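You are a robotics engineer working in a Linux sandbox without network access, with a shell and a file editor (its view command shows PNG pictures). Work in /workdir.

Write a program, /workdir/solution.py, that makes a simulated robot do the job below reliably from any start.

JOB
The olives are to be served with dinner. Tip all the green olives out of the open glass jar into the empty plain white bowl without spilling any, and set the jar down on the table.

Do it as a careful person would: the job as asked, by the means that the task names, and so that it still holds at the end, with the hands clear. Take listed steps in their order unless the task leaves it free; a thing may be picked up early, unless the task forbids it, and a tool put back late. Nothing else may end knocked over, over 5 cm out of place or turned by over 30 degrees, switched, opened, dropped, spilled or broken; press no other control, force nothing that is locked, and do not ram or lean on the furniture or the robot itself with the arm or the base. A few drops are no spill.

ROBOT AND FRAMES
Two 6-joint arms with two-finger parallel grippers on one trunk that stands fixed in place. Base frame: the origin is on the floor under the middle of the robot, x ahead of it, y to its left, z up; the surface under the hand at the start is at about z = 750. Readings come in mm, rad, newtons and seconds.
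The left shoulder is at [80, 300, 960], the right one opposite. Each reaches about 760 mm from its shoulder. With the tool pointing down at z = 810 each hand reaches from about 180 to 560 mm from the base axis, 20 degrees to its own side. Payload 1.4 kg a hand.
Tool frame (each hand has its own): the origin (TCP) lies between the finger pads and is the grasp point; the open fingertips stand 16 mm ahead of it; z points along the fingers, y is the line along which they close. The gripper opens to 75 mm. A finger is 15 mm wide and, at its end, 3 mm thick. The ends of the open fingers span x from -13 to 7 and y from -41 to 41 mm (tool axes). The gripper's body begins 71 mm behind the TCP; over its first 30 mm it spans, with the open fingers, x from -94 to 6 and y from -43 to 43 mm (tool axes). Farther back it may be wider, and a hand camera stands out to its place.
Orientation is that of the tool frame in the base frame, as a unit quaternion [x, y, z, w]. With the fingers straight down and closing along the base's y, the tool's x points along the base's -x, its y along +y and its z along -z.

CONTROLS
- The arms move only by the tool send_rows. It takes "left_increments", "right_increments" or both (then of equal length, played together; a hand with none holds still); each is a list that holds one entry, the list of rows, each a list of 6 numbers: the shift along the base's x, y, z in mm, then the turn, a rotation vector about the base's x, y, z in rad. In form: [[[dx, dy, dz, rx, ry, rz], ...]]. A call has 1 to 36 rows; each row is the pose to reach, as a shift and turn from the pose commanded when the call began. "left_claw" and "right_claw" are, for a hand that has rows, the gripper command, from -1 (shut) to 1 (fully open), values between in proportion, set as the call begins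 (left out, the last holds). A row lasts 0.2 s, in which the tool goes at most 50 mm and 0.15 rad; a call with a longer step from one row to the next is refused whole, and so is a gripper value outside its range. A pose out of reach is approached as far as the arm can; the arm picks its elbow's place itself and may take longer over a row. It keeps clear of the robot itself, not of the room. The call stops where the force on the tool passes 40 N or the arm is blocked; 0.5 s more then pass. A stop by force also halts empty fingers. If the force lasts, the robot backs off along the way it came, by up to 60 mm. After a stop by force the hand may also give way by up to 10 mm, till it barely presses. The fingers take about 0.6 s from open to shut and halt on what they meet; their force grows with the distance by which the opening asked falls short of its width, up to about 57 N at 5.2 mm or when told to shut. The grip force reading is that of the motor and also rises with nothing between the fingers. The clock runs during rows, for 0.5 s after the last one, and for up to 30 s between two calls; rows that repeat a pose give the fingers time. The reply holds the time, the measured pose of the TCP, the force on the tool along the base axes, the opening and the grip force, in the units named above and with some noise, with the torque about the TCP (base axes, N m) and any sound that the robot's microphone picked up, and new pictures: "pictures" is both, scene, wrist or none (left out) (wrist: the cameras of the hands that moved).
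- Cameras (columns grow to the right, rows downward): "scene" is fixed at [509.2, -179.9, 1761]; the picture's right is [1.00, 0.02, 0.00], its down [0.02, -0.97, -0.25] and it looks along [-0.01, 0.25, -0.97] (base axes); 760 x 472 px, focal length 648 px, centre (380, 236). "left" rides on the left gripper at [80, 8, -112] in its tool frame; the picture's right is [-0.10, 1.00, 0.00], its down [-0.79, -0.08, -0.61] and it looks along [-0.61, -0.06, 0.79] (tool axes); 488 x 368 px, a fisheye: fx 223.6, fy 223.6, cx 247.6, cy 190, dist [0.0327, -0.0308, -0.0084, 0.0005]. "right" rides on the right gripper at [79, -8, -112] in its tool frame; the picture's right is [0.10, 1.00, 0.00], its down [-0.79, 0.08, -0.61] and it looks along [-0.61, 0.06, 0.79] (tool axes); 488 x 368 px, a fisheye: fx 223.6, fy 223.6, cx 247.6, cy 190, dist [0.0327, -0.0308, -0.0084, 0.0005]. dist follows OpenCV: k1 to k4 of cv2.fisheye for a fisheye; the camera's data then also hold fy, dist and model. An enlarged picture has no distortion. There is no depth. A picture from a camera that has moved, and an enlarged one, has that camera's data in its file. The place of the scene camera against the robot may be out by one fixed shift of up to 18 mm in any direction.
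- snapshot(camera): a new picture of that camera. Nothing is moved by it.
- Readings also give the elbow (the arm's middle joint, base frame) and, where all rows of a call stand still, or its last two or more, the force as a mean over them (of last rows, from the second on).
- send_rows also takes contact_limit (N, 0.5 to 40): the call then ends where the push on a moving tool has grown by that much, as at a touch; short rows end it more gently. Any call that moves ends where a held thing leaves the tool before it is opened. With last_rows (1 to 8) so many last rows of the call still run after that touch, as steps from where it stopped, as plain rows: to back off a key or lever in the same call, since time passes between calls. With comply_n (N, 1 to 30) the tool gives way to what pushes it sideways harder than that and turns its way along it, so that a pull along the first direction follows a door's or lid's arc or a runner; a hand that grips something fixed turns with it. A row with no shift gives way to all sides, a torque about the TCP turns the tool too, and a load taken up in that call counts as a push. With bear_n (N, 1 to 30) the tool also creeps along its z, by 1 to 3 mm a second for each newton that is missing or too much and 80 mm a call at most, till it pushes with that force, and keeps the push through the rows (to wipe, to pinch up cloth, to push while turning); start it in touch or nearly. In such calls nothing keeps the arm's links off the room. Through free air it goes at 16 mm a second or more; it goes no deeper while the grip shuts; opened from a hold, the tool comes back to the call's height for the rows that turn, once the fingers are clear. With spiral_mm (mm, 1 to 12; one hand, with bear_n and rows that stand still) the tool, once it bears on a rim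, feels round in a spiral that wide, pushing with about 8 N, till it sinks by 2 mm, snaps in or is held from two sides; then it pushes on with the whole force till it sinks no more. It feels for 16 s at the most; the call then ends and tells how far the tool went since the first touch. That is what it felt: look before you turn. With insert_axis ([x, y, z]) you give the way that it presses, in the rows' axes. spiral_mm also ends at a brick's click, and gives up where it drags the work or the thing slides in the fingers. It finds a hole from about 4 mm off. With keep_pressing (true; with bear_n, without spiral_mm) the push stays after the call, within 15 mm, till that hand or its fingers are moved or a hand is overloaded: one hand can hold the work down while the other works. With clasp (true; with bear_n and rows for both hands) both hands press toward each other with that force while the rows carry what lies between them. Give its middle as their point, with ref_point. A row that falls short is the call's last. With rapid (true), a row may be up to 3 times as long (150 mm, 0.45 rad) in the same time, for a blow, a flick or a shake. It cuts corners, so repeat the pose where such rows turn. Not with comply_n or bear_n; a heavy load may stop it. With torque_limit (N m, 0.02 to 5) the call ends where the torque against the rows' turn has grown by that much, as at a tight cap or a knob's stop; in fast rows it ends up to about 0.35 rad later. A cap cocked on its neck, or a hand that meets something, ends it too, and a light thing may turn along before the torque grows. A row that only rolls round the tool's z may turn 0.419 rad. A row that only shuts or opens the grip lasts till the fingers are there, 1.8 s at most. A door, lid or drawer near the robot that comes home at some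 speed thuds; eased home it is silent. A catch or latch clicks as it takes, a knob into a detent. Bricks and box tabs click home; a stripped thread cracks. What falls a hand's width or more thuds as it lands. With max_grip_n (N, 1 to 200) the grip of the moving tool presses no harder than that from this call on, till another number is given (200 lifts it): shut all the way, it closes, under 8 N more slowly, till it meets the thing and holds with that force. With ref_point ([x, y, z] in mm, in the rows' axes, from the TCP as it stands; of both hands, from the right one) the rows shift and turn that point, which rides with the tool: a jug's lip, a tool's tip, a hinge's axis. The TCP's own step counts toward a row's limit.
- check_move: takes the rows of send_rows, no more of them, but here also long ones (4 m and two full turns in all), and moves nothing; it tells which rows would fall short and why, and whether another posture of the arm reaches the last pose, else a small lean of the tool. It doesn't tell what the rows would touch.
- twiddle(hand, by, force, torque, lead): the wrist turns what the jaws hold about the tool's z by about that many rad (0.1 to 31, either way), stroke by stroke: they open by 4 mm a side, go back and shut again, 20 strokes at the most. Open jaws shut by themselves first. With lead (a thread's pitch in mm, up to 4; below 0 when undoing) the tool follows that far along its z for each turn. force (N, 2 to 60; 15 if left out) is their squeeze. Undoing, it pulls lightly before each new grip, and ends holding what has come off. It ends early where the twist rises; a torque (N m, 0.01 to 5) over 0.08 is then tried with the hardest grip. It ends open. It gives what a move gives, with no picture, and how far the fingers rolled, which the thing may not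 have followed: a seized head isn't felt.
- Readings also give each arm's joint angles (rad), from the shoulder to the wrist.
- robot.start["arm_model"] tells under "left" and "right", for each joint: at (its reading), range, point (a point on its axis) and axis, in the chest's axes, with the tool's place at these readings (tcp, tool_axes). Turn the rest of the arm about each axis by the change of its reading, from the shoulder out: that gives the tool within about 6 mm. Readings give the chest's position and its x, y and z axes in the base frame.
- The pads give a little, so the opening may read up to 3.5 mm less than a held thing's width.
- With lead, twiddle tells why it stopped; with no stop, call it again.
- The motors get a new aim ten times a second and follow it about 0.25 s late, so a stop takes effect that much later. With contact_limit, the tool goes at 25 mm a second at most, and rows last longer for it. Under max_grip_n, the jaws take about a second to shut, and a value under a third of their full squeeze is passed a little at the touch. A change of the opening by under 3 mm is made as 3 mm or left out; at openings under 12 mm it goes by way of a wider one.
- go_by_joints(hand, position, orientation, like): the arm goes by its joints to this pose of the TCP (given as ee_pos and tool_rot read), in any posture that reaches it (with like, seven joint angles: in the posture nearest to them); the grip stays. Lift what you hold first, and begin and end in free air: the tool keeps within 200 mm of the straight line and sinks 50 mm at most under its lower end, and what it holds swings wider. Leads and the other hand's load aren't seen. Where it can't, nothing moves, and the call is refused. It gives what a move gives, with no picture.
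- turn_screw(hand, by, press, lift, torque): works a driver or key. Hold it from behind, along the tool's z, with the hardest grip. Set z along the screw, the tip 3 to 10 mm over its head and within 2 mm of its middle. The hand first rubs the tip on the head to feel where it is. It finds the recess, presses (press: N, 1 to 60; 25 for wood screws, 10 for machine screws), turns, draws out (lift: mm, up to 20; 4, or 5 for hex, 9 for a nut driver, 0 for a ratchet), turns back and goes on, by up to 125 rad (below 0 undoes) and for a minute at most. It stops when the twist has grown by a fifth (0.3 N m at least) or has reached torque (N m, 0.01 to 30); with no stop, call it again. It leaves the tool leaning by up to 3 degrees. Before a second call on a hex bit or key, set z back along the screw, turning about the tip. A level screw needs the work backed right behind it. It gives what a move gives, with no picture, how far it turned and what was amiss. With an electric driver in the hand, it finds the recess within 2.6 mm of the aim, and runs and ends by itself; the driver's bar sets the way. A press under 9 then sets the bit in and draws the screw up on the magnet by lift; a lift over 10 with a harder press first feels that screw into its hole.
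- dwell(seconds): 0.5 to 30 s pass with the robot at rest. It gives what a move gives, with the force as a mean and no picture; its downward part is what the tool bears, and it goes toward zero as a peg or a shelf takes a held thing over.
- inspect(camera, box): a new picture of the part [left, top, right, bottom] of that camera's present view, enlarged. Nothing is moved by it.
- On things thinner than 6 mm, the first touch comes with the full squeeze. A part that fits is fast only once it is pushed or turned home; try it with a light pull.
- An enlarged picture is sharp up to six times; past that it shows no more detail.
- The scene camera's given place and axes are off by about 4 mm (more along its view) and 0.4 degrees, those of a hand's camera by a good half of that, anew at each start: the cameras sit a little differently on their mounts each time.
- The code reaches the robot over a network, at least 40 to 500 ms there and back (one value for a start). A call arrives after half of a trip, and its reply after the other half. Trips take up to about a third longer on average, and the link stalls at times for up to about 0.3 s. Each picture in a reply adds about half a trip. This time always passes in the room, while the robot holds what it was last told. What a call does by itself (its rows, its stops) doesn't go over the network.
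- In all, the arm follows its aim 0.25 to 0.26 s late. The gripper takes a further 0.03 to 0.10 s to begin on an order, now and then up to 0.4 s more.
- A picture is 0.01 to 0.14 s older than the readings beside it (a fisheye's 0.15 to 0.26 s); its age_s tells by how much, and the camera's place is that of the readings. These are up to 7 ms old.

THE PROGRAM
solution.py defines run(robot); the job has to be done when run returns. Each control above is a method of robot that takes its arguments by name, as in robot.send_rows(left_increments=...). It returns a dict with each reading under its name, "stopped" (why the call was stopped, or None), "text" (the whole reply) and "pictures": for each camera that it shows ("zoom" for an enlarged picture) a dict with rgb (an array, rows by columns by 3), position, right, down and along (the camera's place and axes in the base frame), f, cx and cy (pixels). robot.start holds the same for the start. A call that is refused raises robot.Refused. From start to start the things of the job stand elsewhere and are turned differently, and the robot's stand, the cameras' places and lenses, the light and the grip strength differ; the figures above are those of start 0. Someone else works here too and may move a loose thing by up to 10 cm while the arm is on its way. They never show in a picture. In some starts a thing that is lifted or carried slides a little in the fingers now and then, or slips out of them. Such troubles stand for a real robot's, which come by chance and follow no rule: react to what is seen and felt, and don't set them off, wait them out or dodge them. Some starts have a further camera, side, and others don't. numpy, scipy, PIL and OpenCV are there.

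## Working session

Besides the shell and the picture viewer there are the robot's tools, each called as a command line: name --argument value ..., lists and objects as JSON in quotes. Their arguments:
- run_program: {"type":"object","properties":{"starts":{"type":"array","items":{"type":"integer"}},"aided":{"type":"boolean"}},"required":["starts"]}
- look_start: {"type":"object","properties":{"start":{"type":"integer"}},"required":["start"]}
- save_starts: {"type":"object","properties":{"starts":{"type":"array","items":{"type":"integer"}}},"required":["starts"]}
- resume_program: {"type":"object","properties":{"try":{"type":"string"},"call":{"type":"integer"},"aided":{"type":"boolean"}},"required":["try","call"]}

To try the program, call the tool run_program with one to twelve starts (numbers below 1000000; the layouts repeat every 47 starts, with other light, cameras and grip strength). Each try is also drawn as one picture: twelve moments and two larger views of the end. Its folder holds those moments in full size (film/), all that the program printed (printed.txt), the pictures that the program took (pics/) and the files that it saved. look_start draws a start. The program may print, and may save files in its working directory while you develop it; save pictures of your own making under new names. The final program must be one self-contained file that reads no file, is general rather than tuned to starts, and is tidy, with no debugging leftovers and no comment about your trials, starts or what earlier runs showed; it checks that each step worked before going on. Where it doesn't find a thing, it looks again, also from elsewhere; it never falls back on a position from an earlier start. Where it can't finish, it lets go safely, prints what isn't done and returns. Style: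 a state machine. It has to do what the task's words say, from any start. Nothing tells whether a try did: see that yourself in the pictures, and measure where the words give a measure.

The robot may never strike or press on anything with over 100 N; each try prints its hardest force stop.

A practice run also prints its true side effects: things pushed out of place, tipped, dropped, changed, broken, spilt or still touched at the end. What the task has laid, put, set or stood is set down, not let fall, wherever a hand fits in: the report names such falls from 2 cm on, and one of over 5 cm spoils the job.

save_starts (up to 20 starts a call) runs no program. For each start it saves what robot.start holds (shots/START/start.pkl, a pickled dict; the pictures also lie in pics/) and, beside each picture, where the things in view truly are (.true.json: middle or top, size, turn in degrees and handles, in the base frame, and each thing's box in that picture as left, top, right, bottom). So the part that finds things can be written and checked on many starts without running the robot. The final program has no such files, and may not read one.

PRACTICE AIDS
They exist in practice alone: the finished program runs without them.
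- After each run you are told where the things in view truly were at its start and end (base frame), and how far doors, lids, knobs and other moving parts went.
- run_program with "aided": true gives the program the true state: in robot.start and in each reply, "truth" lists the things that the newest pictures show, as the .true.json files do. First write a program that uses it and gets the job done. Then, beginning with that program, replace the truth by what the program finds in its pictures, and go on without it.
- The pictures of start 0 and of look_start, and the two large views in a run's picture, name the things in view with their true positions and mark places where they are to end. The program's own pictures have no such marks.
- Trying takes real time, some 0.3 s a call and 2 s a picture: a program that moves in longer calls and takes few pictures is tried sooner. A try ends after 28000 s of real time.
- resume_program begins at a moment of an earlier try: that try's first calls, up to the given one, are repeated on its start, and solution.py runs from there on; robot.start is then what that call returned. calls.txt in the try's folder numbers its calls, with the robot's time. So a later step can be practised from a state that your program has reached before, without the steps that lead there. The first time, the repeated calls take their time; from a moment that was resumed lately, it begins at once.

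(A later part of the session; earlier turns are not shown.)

```bash
cd /workdir; cat src/40_fit.py src/50_arm.py
```

```text
# ---------------------------------------------------------------- close looks with a hand's camera

# From (height, radius) to (height, radius), with the number of points and their weight.
JAR_FLANKS = (((10, 41.6), (94, 41.6), 28, 1.0), ((100, 40.3), (111, 33.6), 6, 1.5),
              ((119, 31.9), (131, 32.2), 5, 1.0), ((60, 45.5), (94, 45.5), 8, -0.7),
              ((118, 37.5), (131, 36.5), 4, -1.0))
# Edges of an open finger, in the tool's axes.
FINGER_EDGES = (((2, 37.4, 16), (-4, 37.4, 16)), ((-7, 37.5, 14), (-16, 37.5, 5)),
                ((6.5, 40.6, 12), (6.5, 43.4, -5)), ((5.7, 38.6, 16), (5.7, 40.2, 16)))


def rim_darkness(view, grey, mouths, axis):
    """From -1 to 1: how clearly the rim shows as a dark band, for each of the mouths."""
    outward = spokes(64, axis)
    points = mouths[..., None, :] + MOUTH_RADIUS * outward - 1.2 * axis
    pixels = view.project(points)
    way = unit(np.roll(pixels, 1, axis=-2) - np.roll(pixels, -1, axis=-2))
    millimetre = view.focal[0] / np.linalg.norm(points - view.place, axis=-1, keepdims=True)
    aside = 2.4 * millimetre * way[..., ::-1] * [1, -1]
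    band = sample(grey, pixels)
    steps = [np.tanh((sample(grey, pixels + sign * aside) - band) / 0.2) for sign in (1, -1)]
    return np.mean((0.25 * (steps[0] + steps[1]) + 0.5 * np.minimum(*steps)) * view.shows(pixels), axis=-1)


def fit_mouth(view, mouth, axes, reach, depth):
    """Finds the jar's rim from above, near one of the axes, within reach across the line of sight and depth along it."""
    look = unit(mouth - view.place)
    side = unit(np.cross(axes[0], look))
    frame = np.array([3 * look, side, np.cross(look, side)])
    millimetre = view.focal[0] / np.linalg.norm(mouth - view.place)
    grey = view.logarithm(max(0.6 * millimetre, 0.8), 10)[..., 1].copy()
    across = np.arange(-reach, reach + 0.1, 1.0)
    mouths = mouth + lattice(np.arange(-depth, depth + 0.1, 4.0) / 3, across, across) @ frame

    def score(places, axis):
        return rim_darkness(view, grey, places, axis) - 0.03 * ((places - mouth) @ look / depth) ** 2
    found = []
    for k in np.argsort([-score(mouths, axis) for axis in axes], axis=None)[:8]:
        start, axis = mouths[k % len(mouths)], axes[k // len(mouths)]

        def pose(x):
            return start + x[:3] @ frame, unit(axis + 0.03 * (x[3] * side + x[4] * np.cross(side, axis)))
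        x, quality = climb(lambda x: score(*pose(x)) - 0.002 * x[3:] @ x[3:], 5, 0.6)
        found.append(Sighting(quality, *pose(x)))
    return better(*found)


def jar_outline(mouth, axis, eye):
    """Points, tangents and weights of the jar's outline from the side. Edges just outside it count against it."""
    foot = mouth - JAR_HEIGHT * axis
    level = (eye - foot) @ axis
    toward = eye - foot - level * axis
    distance = np.linalg.norm(toward)
    toward = toward / distance
    side = np.cross(axis, toward)

    def curve(height, radius, angle):
        height, radius, angle = (v[:, None] for v in np.broadcast_arrays(height, radius, angle))
        return foot + height * axis + radius * (np.cos(angle) * toward + np.sin(angle) * side)

    curves = []
    for (h0, r0), (h1, r1), count, weight in JAR_FLANKS:
        height, radius = np.linspace(h0, h1, count), np.linspace(r0, r1, count)
        angle = np.arccos(np.clip((radius + (r0 - r1) / (h1 - h0) * (height - level)) / distance, -0.95, 0.95))
        curves += [(curve(height, radius, sign * angle), weight) for sign in (1, -1)]
    near = np.linspace(-1.2, 1.2, 20)
    top = near if level < JAR_HEIGHT else near + np.pi
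    curves += [(curve(132.5, 31.3, top), 1.0), (curve(137.0, 32.5, top), -1.0),
               (curve(115.5, 34.0, near), 0.7), (curve(2.0, 40.5, near), 0.4)]
    return (np.vstack([points for points, _ in curves]),
            np.vstack([unit(np.gradient(points, axis=0)) for points, _ in curves]),
            np.concatenate([np.full(len(points), weight) for points, weight in curves]))


def sweep(view, outlines, reach):
    """For each outline its best score and the shift in the picture, of up to reach pixels, that gives it."""
    gx, gy = (g[::2, ::2] for g in view.gradient(2.0))
    n = int(reach / 2)
    maps = [np.pad(edge_strength(gx, gy, -np.sin(a), np.cos(a)).astype(np.float32), 2 * n + 1)
            for a in np.arange(16) * np.pi / 16]
    found = []
    for points, tangents, weights in outlines:
        pixels = view.project(points)
        way = view.project(points + 0.1 * tangents) - pixels
        slants = np.round(np.arctan2(way[:, 1], way[:, 0]) * 16 / np.pi).astype(int) % 16
        total = np.zeros((2 * n + 1, 2 * n + 1), np.float32)
        for (u, v), slant, weight in zip(np.round(pixels / 2).astype(int), slants, weights):
            if -n <= u < gx.shape[1] + n and -n <= v < gx.shape[0] + n:
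                total += weight * maps[slant][v + n + 1:v + 3 * n + 2, u + n + 1:u + 3 * n + 2]
        v, u = np.unravel_index(np.argmax(total), total.shape)
        found.append((total[v, u], 2.0 * np.array([u - n, v - n])))
    return found


def fit_jar(view, mouth, reach, depth):
    """Finds the upright jar's mouth from the side, within reach across the line of sight and depth along it."""
    eye = view.place
    look = unit(mouth - eye)
    side = unit(np.cross(UP, look))
    frame = np.array([2.5 * look, side, np.cross(look, side)])
    guesses = [(mouth + farther * look, turn(roll * look + nod * side) @ UP) for farther, roll, nod in
               lattice(np.arange(-depth, depth + 0.1, 3.5), np.linspace(-0.07, 0.07, 5), [-0.1, -0.04, 0.02])]
    swept = sweep(view, [jar_outline(*guess, eye) for guess in guesses],
                  reach * view.focal[0] / np.linalg.norm(mouth - eye))
    found = []
    for k in np.argsort([-score for score, _ in swept])[:4]:
        place, axis = guesses[k]
        middle = place - 45 * axis
        ray = np.append((view.project(middle) + swept[k][1] - view.centre) / view.focal, 1) @ view.axes
        R = turn_between(middle - eye, ray)
        place, axis = eye + R @ (place - eye), R @ axis
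        for blur in (2.5, 1.3):
            def pose(x):
                return place + x[:3] @ frame, unit(axis + 0.012 * x[3] * side + 0.03 * x[4] * np.cross(side, axis))

            def score(x):
                points, tangents, weights = jar_outline(*pose(x), eye)
                return view.edges(points, tangents, blur) @ weights / weights[weights > 0].sum()
            x, quality = climb(score, 5, blur / 2)
            place, axis = pose(x)
        found.append(Sighting(quality, place, axis))
    return better(*found)


def fit_bowl(view, near, reach):
    """Finds the middle of the bowl's rim, whose height as the hand sees it is not known beforehand."""
    across = np.arange(-reach, reach + 0.1, 5.0)
    places = at_height(near, TABLE) + lattice(across, across, np.arange(-10, 36, 5.0))
    plain = cv2.erode(view.colours()["plain"], np.ones((5, 5)))
    outward = spokes(64)

    def score(feet, blur):
        rim = view.edges(feet + BOWL_RADIUS * outward + BOWL_HEIGHT * UP, np.cross(UP, outward), blur, knee=0.01)
        return rim.mean(axis=-1) * share(view, plain, feet + disc(68, 60) + BOWL_HEIGHT * UP)
    found = []
    for start in places[np.argsort(-score(places[:, None], 2.5))[:6]]:
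        x, quality = climb(lambda x: score(start + x, 1.3), 3, 2.0)
        found.append(Sighting(quality, start + x + BOWL_HEIGHT * UP))
    return better(*found)


def fit_fingers(view, position, axes):
    """By how much, in the tool's axes, the open fingers seem shifted: the error of the camera's mount."""
    curves = [np.linspace(a, b, 6) * [1, sign, 1] for a, b in FINGER_EDGES for sign in (1, -1)]
    points = np.vstack(curves) @ axes.T + position
    tangents = np.vstack([unit(np.gradient(curve, axis=0)) for curve in curves]) @ axes.T
    look = unit(points.mean(axis=0) - view.place)
    frame = np.array([2.5 * look, axes[:, 1], np.cross(look, axes[:, 1])])
    shifts = lattice(np.arange(-2, 2.1), np.arange(-6, 6.1, 0.5), np.arange(-6, 6.1, 0.5)) @ frame
    shift = shifts[np.argmax(view.edges(points + shifts[:, None], tangents, 1.5).mean(axis=1))]
    x, quality = climb(lambda x: view.edges(points + shift + x @ frame, tangents, 1.5).mean(), 3, 0.4)
    return Sighting(quality, (shift + x @ frame) @ axes)


# ---------------------------------------------------------------- the arm

# For each joint the axis it turns about and the link that follows it.
LINKS = ((2, (20, 0, 0)), (1, (0, 0, 264)), (1, (245, 0, 60)), (1, (74, 0, 0)), (2, (0, 0, 0)), (0, (166.3, 0, -44)))
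TOOL_AXES = np.array([[0.0, 0, 1], [0, 1, 0], [-1, 0, 0]])
UPPER_ARM, FOREARM, STRETCH = 264.0, np.hypot(245, 60), 505.0
WRIST_LIMITS = np.array([1.525, 1.525, 1.91])
STIFFNESS = 1000 * np.array([80, 80, 80, 12.5, 10, 10])
PLAY = np.array([4.5, 12, 8, 9, 7, 7]) / 1000
# A posture gives the arm's heading, the reach of its wrist, the height of the TCP and the wrist's three angles.
HEADING, REACH, HEIGHT, NOD, SWING, ROLL = range(6)


def chain(start, links, angles):
    """The tool's place and axes, and the place and axis of each joint."""
    place, R, places, hinges = np.array(start, float), np.eye(3), [], []
    for (axis, link), angle in zip(links, angles):
        places.append(place)
        hinges.append(R[:, axis])
        R = R @ turn_about(axis, angle)
        place = place + R @ link
    return place, R @ TOOL_AXES, np.array(places), np.array(hinges)


def wrist_pose(wrist):
    return chain((0, 0, 0), LINKS[3:], wrist)[:2]


def changed(posture, index, value):
    posture = np.array(posture, float)
    posture[index] = value
    return posture


def raised(posture, by):
    return changed(posture, HEIGHT, posture[HEIGHT] + by)


class Arm:
    def __init__(self, base):
        self.base = np.array(base, float)

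    def frames(self, joints):
        return chain(self.base, LINKS, joints)

    def pose(self, posture):
        return self.frames(self.joints(posture))[:2]

    def wrist_height(self, posture):
        return posture[HEIGHT] - wrist_pose(posture[NOD:])[0][2] - self.base[2]

    def longest_reach(self, posture):
        return 20 + np.sqrt(max(STRETCH ** 2 - self.wrist_height(posture) ** 2, 0))

    def within(self, posture, shortest=0, longest=np.inf):
        """The posture, drawn in to what the arm can reach."""
        return changed(posture, REACH, min(max(posture[REACH], shortest), longest, self.longest_reach(posture)))

    def joints(self, posture):
        out, up = posture[REACH] - 20, self.wrist_height(posture)
        bend = np.arccos(np.clip((out ** 2 + up ** 2 - UPPER_ARM ** 2 - FOREARM ** 2)
                                 / (2 * UPPER_ARM * FOREARM), -0.9, 0.96))
        shoulder = np.arctan2(out, up) - np.arctan2(FOREARM * np.sin(bend), UPPER_ARM + FOREARM * np.cos(bend))
        elbow = bend - np.arctan2(245, 60)
        return np.array([posture[HEADING], shoulder, elbow, posture[NOD] - shoulder - elbow, *posture[SWING:]])

    def posture(self, joints):
        place, _, places, _ = self.frames(joints)
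        return np.array([joints[0], apart(places[3], self.base), place[2], np.sum(joints[1:4]), *joints[4:]])

    def placing(self, point, target, wrist):
        """The posture with these wrist angles that brings a point, given in the tool's axes, to the target."""
        place, axes = wrist_pose(wrist)
        ahead, aside, up = place + axes @ point
        x, y = target[:2] - self.base[:2]
        lead = np.arcsin(np.clip(aside / np.hypot(x, y), -1, 1))
        return np.array([np.arctan2(y, x) - lead, np.hypot(x, y) * np.cos(lead) - ahead,
                         target[2] - up + place[2], *wrist])

    def sag(self, joints, point):
        """How far each joint gives under one newton that hangs at a point in the tool's axes."""
        place, axes, places, hinges = self.frames(joints)
        return np.cross(hinges, place + axes @ point - places)[:, 2] / STIFFNESS

    def reaches(self, posture, spare=0.0):
        return (200 < posture[REACH] <= self.longest_reach(posture) - spare
                and abs(self.joints(posture)[3]) <= WRIST_LIMITS[0] - 0.08)


class Halted(Exception):
    """A move ended early, or the jar left the fingers."""


class Hand:
    """Moves one arm, aiming ahead by what its soft joints lose to the load and to friction."""

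    def __init__(self, robot, side):
        self.robot, self.side, self.reply = robot, side, robot.start
        shoulder = at_height(robot.start["arm_model"][side]["point"][0], 0)
        self.arm = Arm(robot.start["chest position"] + shoulder)
        self.outward = np.sign(shoulder[1])
        self.rest = np.array([self.outward * 35 * DEGREE, 380, TABLE + 260, 90 * DEGREE, 0, 0])
        self.aim = self.joints()
        self.start_pose, self.start_view = self.pose(), View(robot.start["pictures"][side])
        self.camera_error = np.zeros(3)
        self.load, self.load_point = 0.0, np.zeros(3)

    def pose(self):
        return (np.array(self.reply[self.side + "_ee_pos"], float),
                Rotation.from_quat(self.reply[self.side + "_tool_rot"]).as_matrix())

    def joints(self):
        q, sign = self.reply[self.side + "_joint angles"], self.outward
        return np.array([-sign * q[0], q[1], q[3] - np.pi / 2, q[4], sign * (q[5] - np.pi / 2), -sign * q[6]])

    def posture(self):
        return self.arm.posture(self.joints())

    def gap(self):
        return self.reply[self.side + "_finger_gap"]

    def holds(self):
        return 57 < self.gap() < 70 and self.reply[self.side + "_gripper_force"] > 10

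    def in_tool(self, sighting):
        place, axes = self.pose()
        return Sighting(sighting.quality, (sighting.place - place) @ axes, sighting.axis @ axes)

    def in_base(self, sighting):
        place, axes = self.pose()
        return Sighting(sighting.quality, place + axes @ sighting.place, axes @ sighting.axis)

    def look(self, centre=None, radius=0.0):
        """A picture from the hand's camera, enlarged to a ball round the centre if one is given."""
        place, axes = self.pose()
        if centre is None:
            view = View(self.robot.snapshot(camera=self.side)["pictures"][self.side])
        else:
            centre = self.start_pose[0] + self.start_pose[1] @ ((centre - place) @ axes)
            pixels = self.start_view.project(centre + radius * spokes(16, unit(centre - self.start_view.place)))
            size = np.array(self.start_view.rgb.shape[1::-1])
            low = np.clip(pixels.min(axis=0), 0, size - 60)
            box = np.r_[low, np.clip(pixels.max(axis=0), low + 60, size)].astype(int).tolist()
            view = View(self.robot.inspect(camera=self.side, box=box)["pictures"]["zoom"])
        view.place = view.place - axes @ self.camera_error
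        return view

    def row(self, first, second):
        (place, axes), (to_place, to_axes) = self.arm.frames(first)[:2], self.arm.frames(second)[:2]
        return np.r_[to_place - place, Rotation.from_matrix(to_axes @ axes.T).as_rotvec()]

    def send(self, aims, claw=None):
        """Plays joint aims as rows, splitting steps and calls that are too long."""
        steps = [self.aim]
        for aim in aims:
            aim = np.r_[aim[:3], np.clip(aim[3:], -WRIST_LIMITS, WRIST_LIMITS)]
            row = self.row(steps[-1], aim)
            count = int(max(np.linalg.norm(row[:3]) / 48, np.linalg.norm(row[3:]) / 0.144)) + 1
            steps.extend(np.linspace(steps[-1], aim, count + 1)[1:])
        orders = {} if claw is None else {self.side + "_claw": claw}
        for first in range(1, len(steps), 36):
            part = steps[first:first + 36]
            orders[self.side + "_increments"] = [[self.row(self.aim, aim).tolist() for aim in part]]
            self.reply = self.robot.send_rows(**orders)
            self.aim = part[-1]
            if self.reply["stopped"]:
                self.load *= self.holds()
                self.aim = self.joints() + self.load * self.arm.sag(self.joints(), self.load_point)
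                raise Halted(self.reply["stopped"])

    def path(self, postures, speed, spin):
        """Joint angles for each row through the postures, easing in and out; speeds are per row."""
        corners = [self.posture(), *postures]
        fine = np.vstack([corners[:1]] + [np.linspace(a, b, 9)[1:] for a, b in zip(corners, corners[1:])])
        places, axes = zip(*(self.arm.pose(posture) for posture in fine))
        turns = Rotation.from_matrix(np.array(axes))
        rows = np.r_[0, np.cumsum(1e-6 + np.maximum(np.linalg.norm(np.diff(places, axis=0), axis=1) / speed,
                                                    (turns[1:] * turns[:-1].inv()).magnitude() / spin))]
        k = np.arange(1, int(rows[-1]) + 4)
        done = np.cumsum(np.minimum(3, np.minimum(k, k[::-1])))
        postures = np.column_stack([np.interp(rows[-1] * done / done[-1], rows, column) for column in fine.T])
        return [self.arm.joints(posture) for posture in postures]

    def move(self, *postures, speed=30.0, spin=0.11, load=None, insist=False):
        """Goes through the postures, after gently taking up or giving off a load if one is named."""
        arm, joints = self.arm, self.joints()
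        sag = arm.sag(joints, self.load_point)
        slack = self.aim - joints - self.load * sag
        slack = np.clip(slack, -PLAY * (2.5 if insist else 1), PLAY * (2.5 if insist else 1))
        low, high = np.minimum(slack, -PLAY), np.maximum(slack, PLAY)
        load = self.load if load is None else load
        aims = [joints + slack + sag * part for part in np.linspace(self.load, load, int(abs(load - self.load)))]
        for after in self.path(postures, speed, spin):
            slack = np.clip(slack + PLAY * (after - joints) / 0.0015, low, high)
            joints, sag = after, arm.sag(after, self.load_point)
            aims.append(joints + slack + load * sag)
        # At rest friction may carry a part of the load, which keeps the tool near its command.
        resting = joints + load * sag - 0.5 * PLAY * np.tanh(sag * STIFFNESS / 30) if load else aims[-1]
        self.load = load
        self.send(aims + [aims[-1], resting])
        if load:
            if not self.holds():
                self.load = 0.0
                raise Halted("the jar left the fingers")
            sinking = STIFFNESS * arm.sag(joints, np.zeros(3)) @ sag
            self.load = np.clip(load + (postures[-1][HEIGHT] - self.pose()[0][2]) / sinking, 1.0, 10.0)

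    def settle(self, posture, tolerance, tries=3, speed=10.0):
        """Goes to a posture and corrects till the readings agree; tells by how much they still miss it."""
        for attempt in range(tries):
            self.move(posture, speed=speed, insist=attempt > 0)
            miss = np.abs(self.arm.pose(posture)[0] - self.pose()[0]).max()
            if miss < tolerance:
                break
        return miss

    def nudge(self, shift):
        """Shifts the tool a little without the shoulder and the elbow, which stick and then jump."""
        joints = self.joints()
        place, _, places, hinges = self.arm.frames(joints)
        levers = np.cross(hinges, place - places).T * [1, 0, 0, 1, 1, 0]
        change = levers.T @ np.linalg.solve(levers @ levers.T + 40 ** 2 * np.eye(3), shift)
        self.move(self.arm.posture(joints + change), insist=True)

    def fingers(self, claw):
        self.send([self.aim] * 5, claw)

    def aloft(self, posture, height=260):
        return self.arm.within(changed(posture, HEIGHT, TABLE + height))

    def park(self):
        if np.linalg.norm(self.arm.pose(self.rest)[0] - self.pose()[0]) > 25:
            self.move(self.aloft(self.posture()), self.rest)

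    def regain_command(self):
        """At first and after a halt the commanded pose is only known roughly; an absolute move fixes it."""
        place, axes = self.arm.frames(self.aim)[:2]
        self.reply = self.robot.go_by_joints(hand=self.side, position=place.tolist(),
                                             orientation=Rotation.from_matrix(axes).as_quat().tolist())
```

```bash
cd /workdir; cat src/60_plan.py
```

```text
# ---------------------------------------------------------------- grips, pouring postures and free spots

JAR_WEIGHT, JAR_CENTRE, THROW, SEATED_GAP = 6.5, 68.0, 30.0, 63.5
POUR_START, HIDDEN_TILT, EMPTY_TILT, POUR_END = DEGREE * np.array([76, 125, 142, 158])
CAMERA_CORNERS = np.array([(105, 25, -123), (105, -25, -123)], float)

# The wrist's swing and its first and last nod in degrees. The straighter the wrist, the more the jar drags it down.
Style = namedtuple("Style", "swing nods penalty")
POURING_STYLES = (Style(65, (0, -11), 0), Style(75, (0, -8), 1), Style(80, (0, 0), 2), Style(58, (0, -9), 3),
                  Style(50, (0, -7), 7), Style(42, (0, -6), 13), Style(35, (0, -5), 19),
                  Style(-80, (0, 0), 8), Style(-82, (25, 25), 10))
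OUT_OF_REACH = 65
# The wrist's angles, which of them may adapt to the jar's lean, how the jar lies in the tool's axes and how exactly.
Grip = namedtuple("Grip", "wrist free jar tolerance")


def make_grip(wrist, free, point, below_mouth, tolerance):
    wrist = DEGREE * np.array(wrist, float)
    axis = unit(UP @ wrist_pose(wrist)[1] * [1, 0, 1])
    return Grip(wrist, np.array(free), Sighting(1.0, point + below_mouth * axis, axis), np.array(tolerance))


POURING_GRIP = make_grip((84, -75, -96), (0, 1, 1), (-10.5, 0, 10.5), 12.0, (1.5, 2.5, 2.2))
FETCHING_GRIPS = [make_grip((pitch, 0, 0), (1, 0, 1), (7, 0, -5), 18.0, (2, 3, 5)) for pitch in (30, 25, 20, 15, 10)]


def holding(arm, grip, held, jar):
    """The posture in which the jar, lying in the tool's axes as held, has the given mouth and axis."""
    posture = arm.placing(held.place, jar.place, grip.wrist)
    for _ in range(3):
        _, axes, _, hinges = arm.frames(arm.joints(posture))
        axis = axes @ held.axis
        change = np.linalg.lstsq(np.cross(hinges[3:], axis).T * grip.free, jar.axis - axis, rcond=1e-3)[0]
        posture = arm.placing(held.place, jar.place, np.clip(posture[NOD:] + change, 0.1 - WRIST_LIMITS, np.inf))
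    return posture


def can_grip(arm, grip, foot, spare):
    posture = arm.placing(grip.jar.place, at_height(foot, TABLE + JAR_HEIGHT + 5), grip.wrist)
    return arm.reaches(posture, spare) and arm.reaches(raised(posture, 30))


def pouring(arm, held, rim, style, tilt):
    """The posture that tilts the jar over the bowl. The tool rolls while level, so that the jar cannot pivot."""
    nod, swing = DEGREE * np.interp(tilt / DEGREE, (90, 150), style.nods), DEGREE * style.swing
    rolls = np.linspace(-106, 46, 39) * DEGREE
    tilts = np.array([angle_between(wrist_pose((nod, swing, roll))[1] @ held.axis, UP) for roll in rolls])
    rising = slice(np.argmin(tilts), np.argmax(tilts) + 1)
    wrist = nod, swing, np.interp(tilt, tilts[rising], rolls[rising])
    axes = wrist_pose(wrist)[1]
    flow = unit(axes @ held.axis * [1, 1, 0]) @ axes
    lead = min(-MOUTH_RADIUS * np.cos(tilt) - THROW * np.sin(tilt), 4)
    height = np.interp(tilt / DEGREE, (76, 90, 110, 135), (104, 76, 70, 62))
    posture = arm.placing(held.place - lead * flow, rim + height * UP, wrist)
    camera_clear = rim[2] - BOWL_HEIGHT + 16 - np.min(CAMERA_CORNERS @ axes[2])
    return changed(posture, HEIGHT, max(posture[HEIGHT], camera_clear))


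def choose_style(arm, held, rim):
    """The best style for pouring into this bowl, with a penalty that grows where the arm falls short."""
    def rated(style):
        postures = [pouring(arm, held, rim, style, tilt) for tilt in (POUR_START, 120 * DEGREE, POUR_END)]
        if not all(arm.reaches(arm.within(posture)) for posture in postures):
            return style._replace(penalty=np.inf)
        short = max(posture[REACH] - arm.longest_reach(posture) for posture in postures)
        return style._replace(penalty=style.penalty + max(short + 10, 0))
    return min(map(rated, POURING_STYLES), key=lambda style: style.penalty)


def way_to_bowl(arm, held, rim, style):
    """Postures from the half tilted jar to a good view of the bowl, with the mouth kept over it if possible."""
    last = pouring(arm, held, rim, style, POUR_START)
    way = [arm.within(arm.placing(held.place, rim + 165 * UP, DEGREE * np.array([40, -75, -100])), 300, 490)]
    for swing in np.arange(-70 * DEGREE, last[SWING] - 0.3, 35 * DEGREE):
        way.append(arm.within(arm.placing(held.place, rim + 135 * UP, (0, swing, last[ROLL])), 345, 470))
    return way + [arm.within(arm.placing(held.place + [0, 0, 35], rim + 120 * UP, last[NOD:]), min(last[REACH], 350))]


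def distance_to_line(point, starts, ends):
    way = (ends - starts)[..., :2]
    along = np.sum((point - starts)[..., :2] * way, axis=-1) / (np.sum(way ** 2, axis=-1) + 1e-9)
    return apart(point, starts[..., :2] + np.clip(along, 0, 1)[..., None] * way)


def room_for_hand(arm, grip, feet, bowl):
    """How far the bowl is from the hand when this holds a jar that stands at each of the feet."""
    outward = unit((feet - arm.base) * [1, 1, 0])
    back = np.cross(UP, outward) - 0.35 * outward if grip is POURING_GRIP else -outward
    return distance_to_line(bowl, feet + 70 * back, feet + 200 * back) - BOWL_RADIUS - 58


def free_spot(arm, jar, bowl, lid):
    """A spot near the jar with room all round, where this arm can take it with the pouring grip."""
    spots = TABLE_PLACES[(TABLE_PLACES[:, 0] >= 445) & (np.abs(TABLE_PLACES[:, 1]) <= 320)]
    spots = spots[np.abs(apart(spots, arm.base) - 480) <= 55]
    room = np.minimum(apart(spots, bowl) - BOWL_RADIUS - JAR_RADIUS, room_for_hand(arm, POURING_GRIP, spots, bowl))
    if lid is not None:
        room = np.minimum(room, distance_to_line(lid, 0.4 * jar + 0.6 * spots, spots) - LID_RADIUS - JAR_RADIUS)
    cost = 8 * np.maximum(60 - room, 0) + apart(spots, jar) + np.abs(apart(spots, arm.base) - 495)
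    return spots[np.argmin(cost)]
```

```bash
cd /workdir; cat src/70_job.py
```

```text
# ---------------------------------------------------------------- the job

class Job:
    """A state machine: each state is a method that returns the next one."""
    MOST_VISITS = 9

    def __init__(self, robot):
        self.robot = robot
        self.hands = [Hand(robot, "left"), Hand(robot, "right")]
        self.hand = self.pourer = self.hands[0]
        self.jar = self.bowl = self.lid = self.spot = None  # places on the table
        self.grip = self.seen = None                        # the grip in use and the jar as that hand saw it
        self.taken = self.held = None                       # the jar in the tool's axes, when gripped and now
        self.rim = self.style = None                        # the bowl as the pouring hand sees it
        self.way = []
        self.begun = self.poured = self.served = self.standing = False

    def run(self):
        state, visits = self.prepare, Counter()
        while state:
            visits[state] += 1
            if visits[state] > self.MOST_VISITS:
                print(f"Giving up: too many attempts to {state.__name__}.")
                state = self.give_up
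            try:
                state = state()
            except (Halted, self.robot.Refused) as trouble:
                print(f"Trouble in '{state.__name__}': {trouble}")
                state = self.recover

    # ---- looking

    def fixed_views(self):
        for camera in ("scene", "side"):
            if camera in self.robot.start["pictures"]:
                yield View(self.robot.snapshot(camera=camera)["pictures"][camera])

    def all_views(self):
        yield from self.fixed_views()
        for hand in self.hands:
            for inward in (0.4, 0.8):
                hand.move(np.array([-hand.outward * inward, 350, TABLE + 300, 75 * DEGREE, 0, 0]))
                yield hand.look()
            hand.park()

    def glance(self):
        """Notes where the bowl and the lid are now, if the scene camera sees them well."""
        view = next(self.fixed_views())
        colours = view.colours()
        bowl, lid = find_bowl(view, colours, places_near(self.bowl, 140)), find_lid(view, colours)
        if bowl.quality > 0.55:
            self.bowl = bowl.place
        if lid.quality > 0.5:
            self.lid = lid.place

    def locate(self, guess, reach):
        """The jar's mouth as the working hand sees it, or None."""
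        if self.grip is not POURING_GRIP:
            seen = fit_jar(self.hand.look(guess.place - 45 * UP, 70 + reach), guess.place, reach, reach)
            return seen if seen.quality > 0.17 else None
        view, mouth = self.hand.look(guess.place, 45 + 1.5 * reach), guess.place
        if reach > 16:
            mouth = at_height(find_jar(view, view.colours(), places_near(mouth, reach + 10)).place, mouth[2])
        seen = fit_mouth(view, mouth, [guess.axis], min(reach, 16), min(2 * reach, 24))
        return seen if seen.quality > 0.28 else None

    def hold_is_good(self, most_slide=np.inf):
        """Looks whether the jar still lies in the fingers about as it was gripped, and notes it if not."""
        hand, jar = self.hand, self.hand.in_base(self.taken)
        axes = [turn(pivot * hand.pose()[1][:, 1]) @ jar.axis for pivot in np.arange(-12, 70, 6) * DEGREE]
        seen = fit_mouth(hand.look(jar.place, 57), jar.place, axes, 9, 4)
        good = seen.quality < 0.25 or (angle_between(seen.axis, jar.axis) < 17 * DEGREE
                                       and np.linalg.norm(seen.place - jar.place) < most_slide)
        self.held = self.taken if good else hand.in_tool(seen)
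        hand.load_point = self.held.place - JAR_CENTRE * self.held.axis
        return good

    # ---- states

    def prepare(self):
        for hand in self.hands:
            fingers = fit_fingers(hand.look(hand.pose()[0], 70), *hand.pose())
            if fingers.quality > 0.25:
                hand.camera_error = fingers.place
            hand.park()
            hand.regain_command()
        return self.survey

    def survey(self):
        jar = bowl = lid = Sighting(0.0, None)
        places = TABLE_PLACES
        if self.begun:
            bowl, places = Sighting(0.55, self.bowl), places[apart(places, self.bowl) > 100]
        for view in self.all_views():
            colours = view.colours()
            jar = better(jar, find_jar(view, colours, places))
            bowl, lid = better(bowl, find_bowl(view, colours)), better(lid, find_lid(view, colours))
            if min(jar.quality, bowl.quality) > 0.45:
                break
        for hand in self.hands:
            hand.park()
        if jar.quality < 0.27 or bowl.quality < 0.4:
            print("The jar or the bowl is not in sight; looking again.")
            return self.survey
        self.jar, self.bowl, self.lid = jar.place, bowl.place, lid.place if lid.quality > 0.35 else None
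        return self.plan

    def plan(self):
        def trouble(hand):
            style = choose_style(hand.arm, POURING_GRIP.jar, self.bowl + BOWL_HEIGHT * UP)
            return style.penalty + (0 if ready(hand) else 4 + 0.04 * abs(apart(self.jar, hand.arm.base) - 500))

        def ready(hand):
            return (can_grip(hand.arm, POURING_GRIP, self.jar, 5)
                    and room_for_hand(hand.arm, POURING_GRIP, self.jar, self.bowl) > 15)

        self.pourer = min(self.hands, key=trouble)
        if trouble(self.pourer) > OUT_OF_REACH + 15:
            print("The bowl is out of reach.")
            return self.give_up
        if ready(self.pourer):
            self.hand, self.grip = self.pourer, POURING_GRIP
            return self.approach
        for hand in sorted(self.hands, key=lambda hand: apart(self.jar, hand.arm.base)):
            for grip in FETCHING_GRIPS:
                if can_grip(hand.arm, grip, self.jar, -20 if grip is FETCHING_GRIPS[-1] else 8) \
                        and room_for_hand(hand.arm, grip, self.jar, self.bowl) > 0:
                    self.hand, self.grip = hand, grip
                    return self.approach
        print("The jar is out of reach.")
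        return self.give_up

    def approach(self):
        hand, arm, grip = self.hand, self.hand.arm, self.grip
        for other in self.hands:
            if other is not hand:
                other.park()
        guess = Sighting(0.0, self.jar + (JAR_HEIGHT + 6) * UP)
        ahead = unit(UP - grip.jar.axis[2] * grip.jar.axis)
        hover = arm.within(arm.placing(grip.jar.place + 80 * ahead - 55 * grip.jar.axis, guess.place, grip.wrist))
        hand.move(hand.aloft(hand.posture()), hand.aloft(hover), hover)
        self.seen = self.locate(guess, 40)
        if not self.seen:
            print("The jar is not where it was; looking again.")
            hand.park()
            return self.survey
        self.jar = at_height(self.seen.place, TABLE)
        self.glance()
        if can_grip(arm, grip, self.jar, -3) and room_for_hand(arm, grip, self.jar, self.bowl) > 0:
            return self.descend
        return self.plan

    def descend(self):
        hand, grip = self.hand, self.grip
        for above, tolerance, reach in ((32, 4, 14), (9, 3, 8)):
            hand.settle(raised(holding(hand.arm, grip, grip.jar, self.seen), above), tolerance)
            self.seen = self.locate(self.seen, reach)
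            if not self.seen:
                raise Halted("the jar is no longer under the fingers")
        hand.settle(holding(hand.arm, grip, grip.jar, self.seen), 3)
        return self.grasp

    def grasp(self):
        hand, grip = self.hand, self.grip
        for tries_left in range(6, -1, -1):
            self.seen = self.locate(self.seen, 8)
            if not self.seen:
                raise Halted("the jar is no longer between the fingers")
            miss = hand.in_tool(self.seen).place - grip.jar.place
            if np.all(np.abs(miss) < grip.tolerance) or not tries_left:
                break
            if np.abs(miss).max() > 5:
                hand.settle(holding(hand.arm, grip, grip.jar, self.seen), 3)
            else:
                hand.nudge(hand.pose()[1] @ miss)
        if np.any(np.abs(miss) > 2 * grip.tolerance):
            raise Halted("the fingers do not get round the neck")
        hand.fingers(-1)
        if not hand.holds():
            raise Halted("the fingers closed on nothing")
        self.taken = self.held = hand.in_tool(self.seen)._replace(place=grip.jar.place + miss * [1, 0, 1])
        hand.load_point = self.held.place - JAR_CENTRE * self.held.axis
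        self.spot = at_height(self.seen.place, TABLE)
        if grip is not POURING_GRIP:
            return self.fetch
        return self.seat if hand.gap() > SEATED_GAP else self.lift

    def seat(self):
        """The neck is not quite round and pivots if held across its wider parts. Rocking the hand turns it home."""
        hand = self.hand
        here, pads = hand.posture(), self.held._replace(place=self.held.place - 6 * self.held.axis)
        rock = [hand.arm.placing(pads.place, hand.in_base(pads).place, here[NOD:] + [0, angle, 0])
                for angle in DEGREE * np.array([12, 24, 24, 12, 0])]
        for _ in range(6):
            hand.move(*rock, spin=0.08)
            if hand.gap() < SEATED_GAP - 0.1:
                break
        hand.fingers(1)
        return self.grasp

    def fetch(self):
        hand = self.hand
        spot = free_spot(self.pourer.arm, self.jar, self.bowl, self.lid)
        over_lid = self.lid is not None and distance_to_line(self.lid, self.jar, spot) < LID_RADIUS + JAR_RADIUS + 25
        over_bowl = distance_to_line(self.bowl, self.jar, spot) < BOWL_RADIUS + JAR_RADIUS + 20
        height = 22 + max(LID_HEIGHT * over_lid, BOWL_HEIGHT * over_bowl)
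        way = [raised(self.standing_at(place), height) for place in np.linspace(self.spot, spot, 5)[1:]]
        hand.move(hand.arm.within(raised(hand.posture(), height)), *way, speed=15, load=JAR_WEIGHT)
        self.spot = spot
        return self.set_down

    def lift(self):
        self.hand.move(raised(self.hand.posture(), 20), speed=5, load=JAR_WEIGHT)
        if not self.hold_is_good(most_slide=6):
            print("The jar hangs askew; taking it anew.")
            return self.set_down
        return self.carry

    def carry(self):
        hand = self.hand
        self.glance()
        self.rim = self.bowl + (BOWL_HEIGHT + 8) * UP
        self.style = choose_style(hand.arm, self.held, self.rim)
        if self.style.penalty > OUT_OF_REACH:
            return self.set_down
        self.way = [hand.aloft(hand.posture(), 235), *way_to_bowl(hand.arm, self.held, self.rim, self.style)]
        hand.move(*self.way[:2], speed=15, spin=0.07)
        hand.move(*self.way[2:], spin=0.1)
        return self.aim

    def aim(self):
        hand = self.hand
        if not self.hold_is_good():
            print("The jar has turned in the fingers; taking it anew.")
            return self.bring_back
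        for reach in (45, 130, 45):
            rim = fit_bowl(hand.look(), self.rim, reach)
            if rim.quality < 0.15:
                continue
            moved, self.rim = apart(rim.place, self.rim), rim.place
            if moved < 40:
                return self.pour
            hand.move(way_to_bowl(hand.arm, self.held, self.rim, self.style)[-1], speed=12)
        print("The bowl is not under the jar; looking again.")
        return self.bring_back

    def pour(self):
        hand = self.hand
        self.begun = True
        hand.move(self.tilted(POUR_START), speed=8)
        stops = DEGREE * np.array([76, 92, 106, 120, 136, POUR_END / DEGREE])
        for first, last in zip(stops, stops[1:]):
            hand.move(*map(self.tilted, np.linspace(first, last, 3)[1:]), speed=3, spin=(last - first) / 18)
            if last < HIDDEN_TILT and not self.hold_is_good():
                print("The jar has turned in the fingers; taking it anew.")
                return self.bring_back
        return self.shake_out

    def shake_out(self):
        hand = self.hand
        tilt = angle_between(hand.in_base(self.held).axis, UP)
        hand.move(*[self.tilted(tilt - 16 * DEGREE), self.tilted(POUR_END)] * 3, spin=0.09)
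        hand.move(*map(self.tilted, np.linspace(tilt, 100 * DEGREE, 5)[1:]), speed=12, spin=0.08)
        self.poured = self.hold_is_good() and tilt > EMPTY_TILT
        if not self.poured:
            print("The jar did not tip far enough; taking it anew.")
        return self.bring_back

    def bring_back(self):
        hand = self.hand
        tilt = angle_between(hand.in_base(self.held).axis, UP)
        if tilt > POUR_START + 0.2:
            hand.move(*map(self.tilted, np.linspace(tilt, POUR_START, 7)[1:]), speed=12, spin=0.08)
        here = hand.posture()
        way = [posture for posture in self.way[:0:-1]
               if posture[SWING] < here[SWING] + 0.1 and posture[NOD] > here[NOD] - 0.2]
        if way:
            hand.move(*way, spin=0.1)
        hand.move(self.way[0], speed=20, spin=0.08)
        self.way = []
        self.glance()
        if self.lid is not None and apart(self.lid, self.spot) < LID_RADIUS + JAR_RADIUS + 5:
            self.spot = free_spot(hand.arm, self.spot, self.bowl, self.lid)
        hand.move(hand.aloft(self.standing_at(self.spot), 235), raised(self.standing_at(self.spot), 20), speed=15)
        return self.set_down

    def set_down(self):
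        hand = self.hand
        if self.grip is POURING_GRIP:
            self.hold_is_good()
        hand.move(raised(self.standing_at(self.spot), 12), raised(self.standing_at(self.spot), -6), speed=4, spin=0.04)
        for _ in range(4):
            before = hand.posture()
            hand.move(before, load=0.0)
            if before[HEIGHT] - hand.posture()[HEIGHT] < 1.5:
                break
        hand.fingers(1)
        hand.move(hand.arm.within(raised(hand.posture(), 45)), speed=8)
        hand.park()
        return self.verify if self.poured else self.survey

    def verify(self):
        for view in self.all_views():
            colours = view.colours()
            self.served |= find_heap(view, colours, places_near(self.bowl, 40)).quality > 0.3
            places = places_near(self.spot, 120)
            self.standing |= find_jar(view, colours, places[apart(places, self.bowl) > 100]).quality > 0.27
            if self.served and self.standing:
                break
        return self.finish

    def recover(self):
        hand = self.hand
        if hand.load:
            if not self.way:
                self.spot = at_height(hand.in_base(self.held).place, TABLE)
            return self.bring_back if self.way else self.set_down
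        if hand.holds():
            hand.fingers(1)
        hand.move(hand.aloft(hand.posture()), speed=12)
        hand.fingers(1)
        for hand in self.hands:
            hand.park()
            hand.regain_command()
        self.way = []
        return self.verify if self.poured else self.survey

    def give_up(self):
        for step in (self.bring_back, self.set_down, self.set_down):
            try:
                if self.hand.load and (self.way or step != self.bring_back):
                    step()
            except (Halted, self.robot.Refused) as trouble:
                print(f"Trouble while putting the jar back: {trouble}")
        return self.finish

    def finish(self):
        for hand in self.hands:
            try:
                if hand.gap() < 70:
                    hand.fingers(1)
                hand.load = 0.0
                hand.park()
            except (Halted, self.robot.Refused) as trouble:
                print(f"The {hand.side} hand is not parked: {trouble}")
        if not (self.poured and self.served):
            print("Not done: the olives are not all known to be in the bowl.")
        elif not self.standing:
            print("Not done: the jar is not seen standing on the table.")
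        else:
            print("Done: the olives are in the bowl and the jar stands on the table.")

    # ---- postures with the jar in the hand

    def standing_at(self, spot):
        return holding(self.hand.arm, self.grip, self.held, self.seen._replace(place=at_height(spot, self.seen.place[2])))

    def tilted(self, tilt):
        return self.hand.arm.within(pouring(self.hand.arm, self.held, self.rim, self.style, tilt))


def run(robot):
    Job(robot).run()
```

```bash
cd /workdir; cat dev/logw.py dev/build.sh dev/lg.sh dev/ed.py; cat dev/p4.py
```

```text
# ======== development logging
import time as _time, pickle as _pickle
np.set_printoptions(suppress=True, precision=1, linewidth=200)
_LOG = open("log.txt", "w")
_T = {}
_FITS = []
def _log(*a): print(*a, file=_LOG, flush=True)
def _truth():
    j, b = _T.get("jar of green olives"), _T.get("cereal bowl")
    return (f"J{j['centre']} tilt {j['tilt']} low {j['foot_top_z'][0]}" if j else "") + (f" B{b['centre']}" if b else "")
class _Spy:
    def __init__(s, r): s.r = r; s.n = 0
    def __getattr__(s, name):
        f = getattr(s.r, name)
        if name not in ("send_rows", "snapshot", "inspect", "go_by_joints", "dwell"): return f
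        def g(**k):
            r = f(**k); s.n += 1
            for t in r.get("truth") or []: _T[t["name"]] = t
            if name == "send_rows": _T["rows"] = max(len(v[0]) for a, v in k.items() if a.endswith("increments"))
            if r.get("sound"): _log("   SOUND", r["sound"])
            return r
        return g
def _wrap_state(name):
    f = getattr(Job, name)
    def g(self):
        _log(f"== {name} #{self.robot.n} {self.hand.side}", "jar", self.jar, "bowl", self.bowl, "lid", self.lid, self.style if name == "aim" else "", self.grip.wrist / DEGREE if name == "approach" else "")
        return f(self)
    g.__name__ = name
    setattr(Job, name, g)
for _n in "prepare survey plan approach descend grasp seat fetch lift carry aim pour shake_out bring_back set_down verify recover give_up finish".split():
    if hasattr(Job, _n): _wrap_state(_n)
def _wrap_fit(name):
    f = globals()[name]
    def g(view, *a, **k):
        t = _time.process_time(); r = f(view, *a, **k)
        extra = ""
        if name in ("fit_mouth", "fit_jar"):
            h = _JOB.hand.in_tool(r)
            extra = f"off {h.place - _JOB.grip.jar.place} lean {np.cross(_JOB.grip.jar.axis, h.axis) / DEGREE} from guess {r.place - a[0]}"
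        if name.startswith("fit_"):
            _FITS.append((name, _JOB.robot.n, view.place.tolist(), [np.asarray(x).tolist() for x in a], float(r.quality), r.place.tolist(), r.axis.tolist(), [x.tolist() for x in _JOB.hand.pose()]))
            open("fits.txt", "w").write(repr(_FITS))
        _log(f"   #{_JOB.robot.n} {name} q {r.quality:.2f}", r.place, r.axis[:2] / DEGREE, extra, f"{_time.process_time() - t:.1f}s", _truth())
        return r
    globals()[name] = g
for _n in "fit_mouth fit_jar fit_bowl fit_fingers find_jar find_bowl find_lid find_heap".split(): _wrap_fit(_n)
_move = Hand.move
def _m(self, *postures, **k):
    try: _move(self, *postures, **k)
    finally:
        p, R = self.pose()
        _log(f"   #{self.robot.n} move t {self.reply['clock']} n {_T.get('rows')}", p, "err", p - self.arm.pose(postures[-1])[0], "wr", self.posture()[3:] / DEGREE,
             f"sag {Rotation.from_matrix(R @ self.arm.frames(self.aim)[1].T).magnitude():.3f} W {self.load:.1f} gap {self.gap()}", _truth())
Hand.move = _m
_fingers = Hand.fingers
def _f(self, claw):
    _fingers(self, claw); _log(f"   #{self.robot.n} fingers", claw, self.gap(), self.reply[self.side + "_gripper_force"], self.pose()[0], _truth())
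Hand.fingers = _f
def run(robot):
    global _JOB
    for t in robot.start.get("truth") or []: _T[t["name"]] = t
    _JOB = Job(_Spy(robot)); _JOB.run()
    for n in ("jar of green olives", "cereal bowl"): _log(_T.get(n))
    _log(list(_T))
_shake = Job.shake_out
def shake_out(self):
    self.hand.look(self.hand.in_base(self.held).place, 57)
    return _shake(self)
Job.shake_out = shake_out
#!/bin/bash
# build.sh [dev]  -> solution.py
cd /workdir
cat src/[1-9]*.py > solution.py
cp solution.py dev/sol.py
if [ -n "$1" ]; then cat dev/$1.py >> solution.py; fi
python3 -m py_compile solution.py && wc -l solution.py
#!/bin/bash
# lg.sh RUN [from-pattern] : compact log
cut -c1-250 /workdir/runs/$1/log.txt | sed 's/\.0,/,/g; s/\.0\]/]/g; s/  */ /g; s/\[ /[/g; s/ \]/]/g; s/ from guess \[[^]]*\]//; s/ \[0\. 0\.\]//; s/ [0-9.]*s J/ J/; s/ low [0-9.]*//; s/ 750\.\]/]/g' | if [ -z "$B" ]; then sed 's/ B\[.*//'; else cat; fi | sed -n "/${2:-.}/,\$p"
def sub(f,a,b):
    f='/workdir/'+f;s=open(f).read(); assert s.count(a)==1,(f,a[:50],s.count(a)); open(f,'w').write(s.replace(a,b))
def block(f,start,end,new):
    f='/workdir/'+f;s=open(f).read(); i=s.index(start); j=s.index(end,i+1); open(f,'w').write(s[:i]+new+s[j:])
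import sys; sys.path.insert(0,'/workdir/dev')
from sol import *
from lay import layouts
from common import load
np.set_printoptions(suppress=True,precision=0,linewidth=200)
class Rb:
    start=load(0)
    class Refused(Exception): pass
def sagang(arm,po,com,W=6.5):
    q=arm.joints(po);s=arm.sag(q,com);qc=q+W*s-0.5*PLAY*np.tanh(s*STIFFNESS/30)
    return Rotation.from_matrix(arm.frames(qc)[1]@arm.frames(q)[1].T).magnitude()
def setp(h,po):
    p,R=h.arm.pose(po);h.reply=dict(h.reply);h.reply[h.side+'_ee_pos']=p;h.reply[h.side+'_tool_rot']=Rotation.from_matrix(R).as_quat()
for s,(J,B,T) in layouts().items():
    if s>46: break
    j=Job(Rb());j.jar=at_height(J,750);j.bowl=at_height(B,750);j.lid=at_height(T['lid']['centre'],750)
    st=j.plan();out=[s,st.__name__[:4],j.pourer.side[0],j.hand.side[0],j.grip.wrist[:1]/DEGREE]
    if j.grip is not POURING_GRIP:
        S=free_spot(j.pourer.arm,j.jar,j.bowl,j.lid);j.seen=Sighting(1,at_height(J,890));j.held=j.grip.jar
        po=raised(j.standing_at(S),22)
        out+=[S[:2],'len %d bowl %d/%d lid %d/%d sag %.3f'%(apart(S,J),apart(S,B),distance_to_line(j.bowl,j.jar,S),apart(S,j.lid),distance_to_line(j.lid,j.jar,S),sagang(j.hand.arm,po,j.held.place-68*j.held.axis)),j.hand.arm.reaches(po)]
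        p0=j.pourer;j.jar=S;j.plan();out+=[j.grip is POURING_GRIP and j.pourer is p0]
    h=j.pourer;held=POURING_GRIP.jar;rim=j.bowl+76*UP;sty=choose_style(h.arm,held,rim);way=way_to_bowl(h.arm,held,rim,sty)
    setp(h,way[0]);path=h.path(way[1:],30,0.1);com=held.place-68*held.axis
    F=[h.arm.frames(q) for q in path]
    out+=['| w',sty.swing,'pen %d'%sty.penalty,'rows',len(path),'sag %.3f %.3f'%(sagang(h.arm,way[0],com),sagang(h.arm,way[-1],com)),'tilt %d'%(max(angle_between(f[1]@held.axis,UP) for f in F)/DEGREE),'q4 %d'%(min(q[3] for q in path)/DEGREE),'off %d'%max(apart(f[0]+f[1]@held.place,B) for f in F if angle_between(f[1]@held.axis,UP)>1.2),'x %d'%max((f[0]+f[1]@(held.place-133*held.axis))[0] for f in F)]
    print(*out)
```

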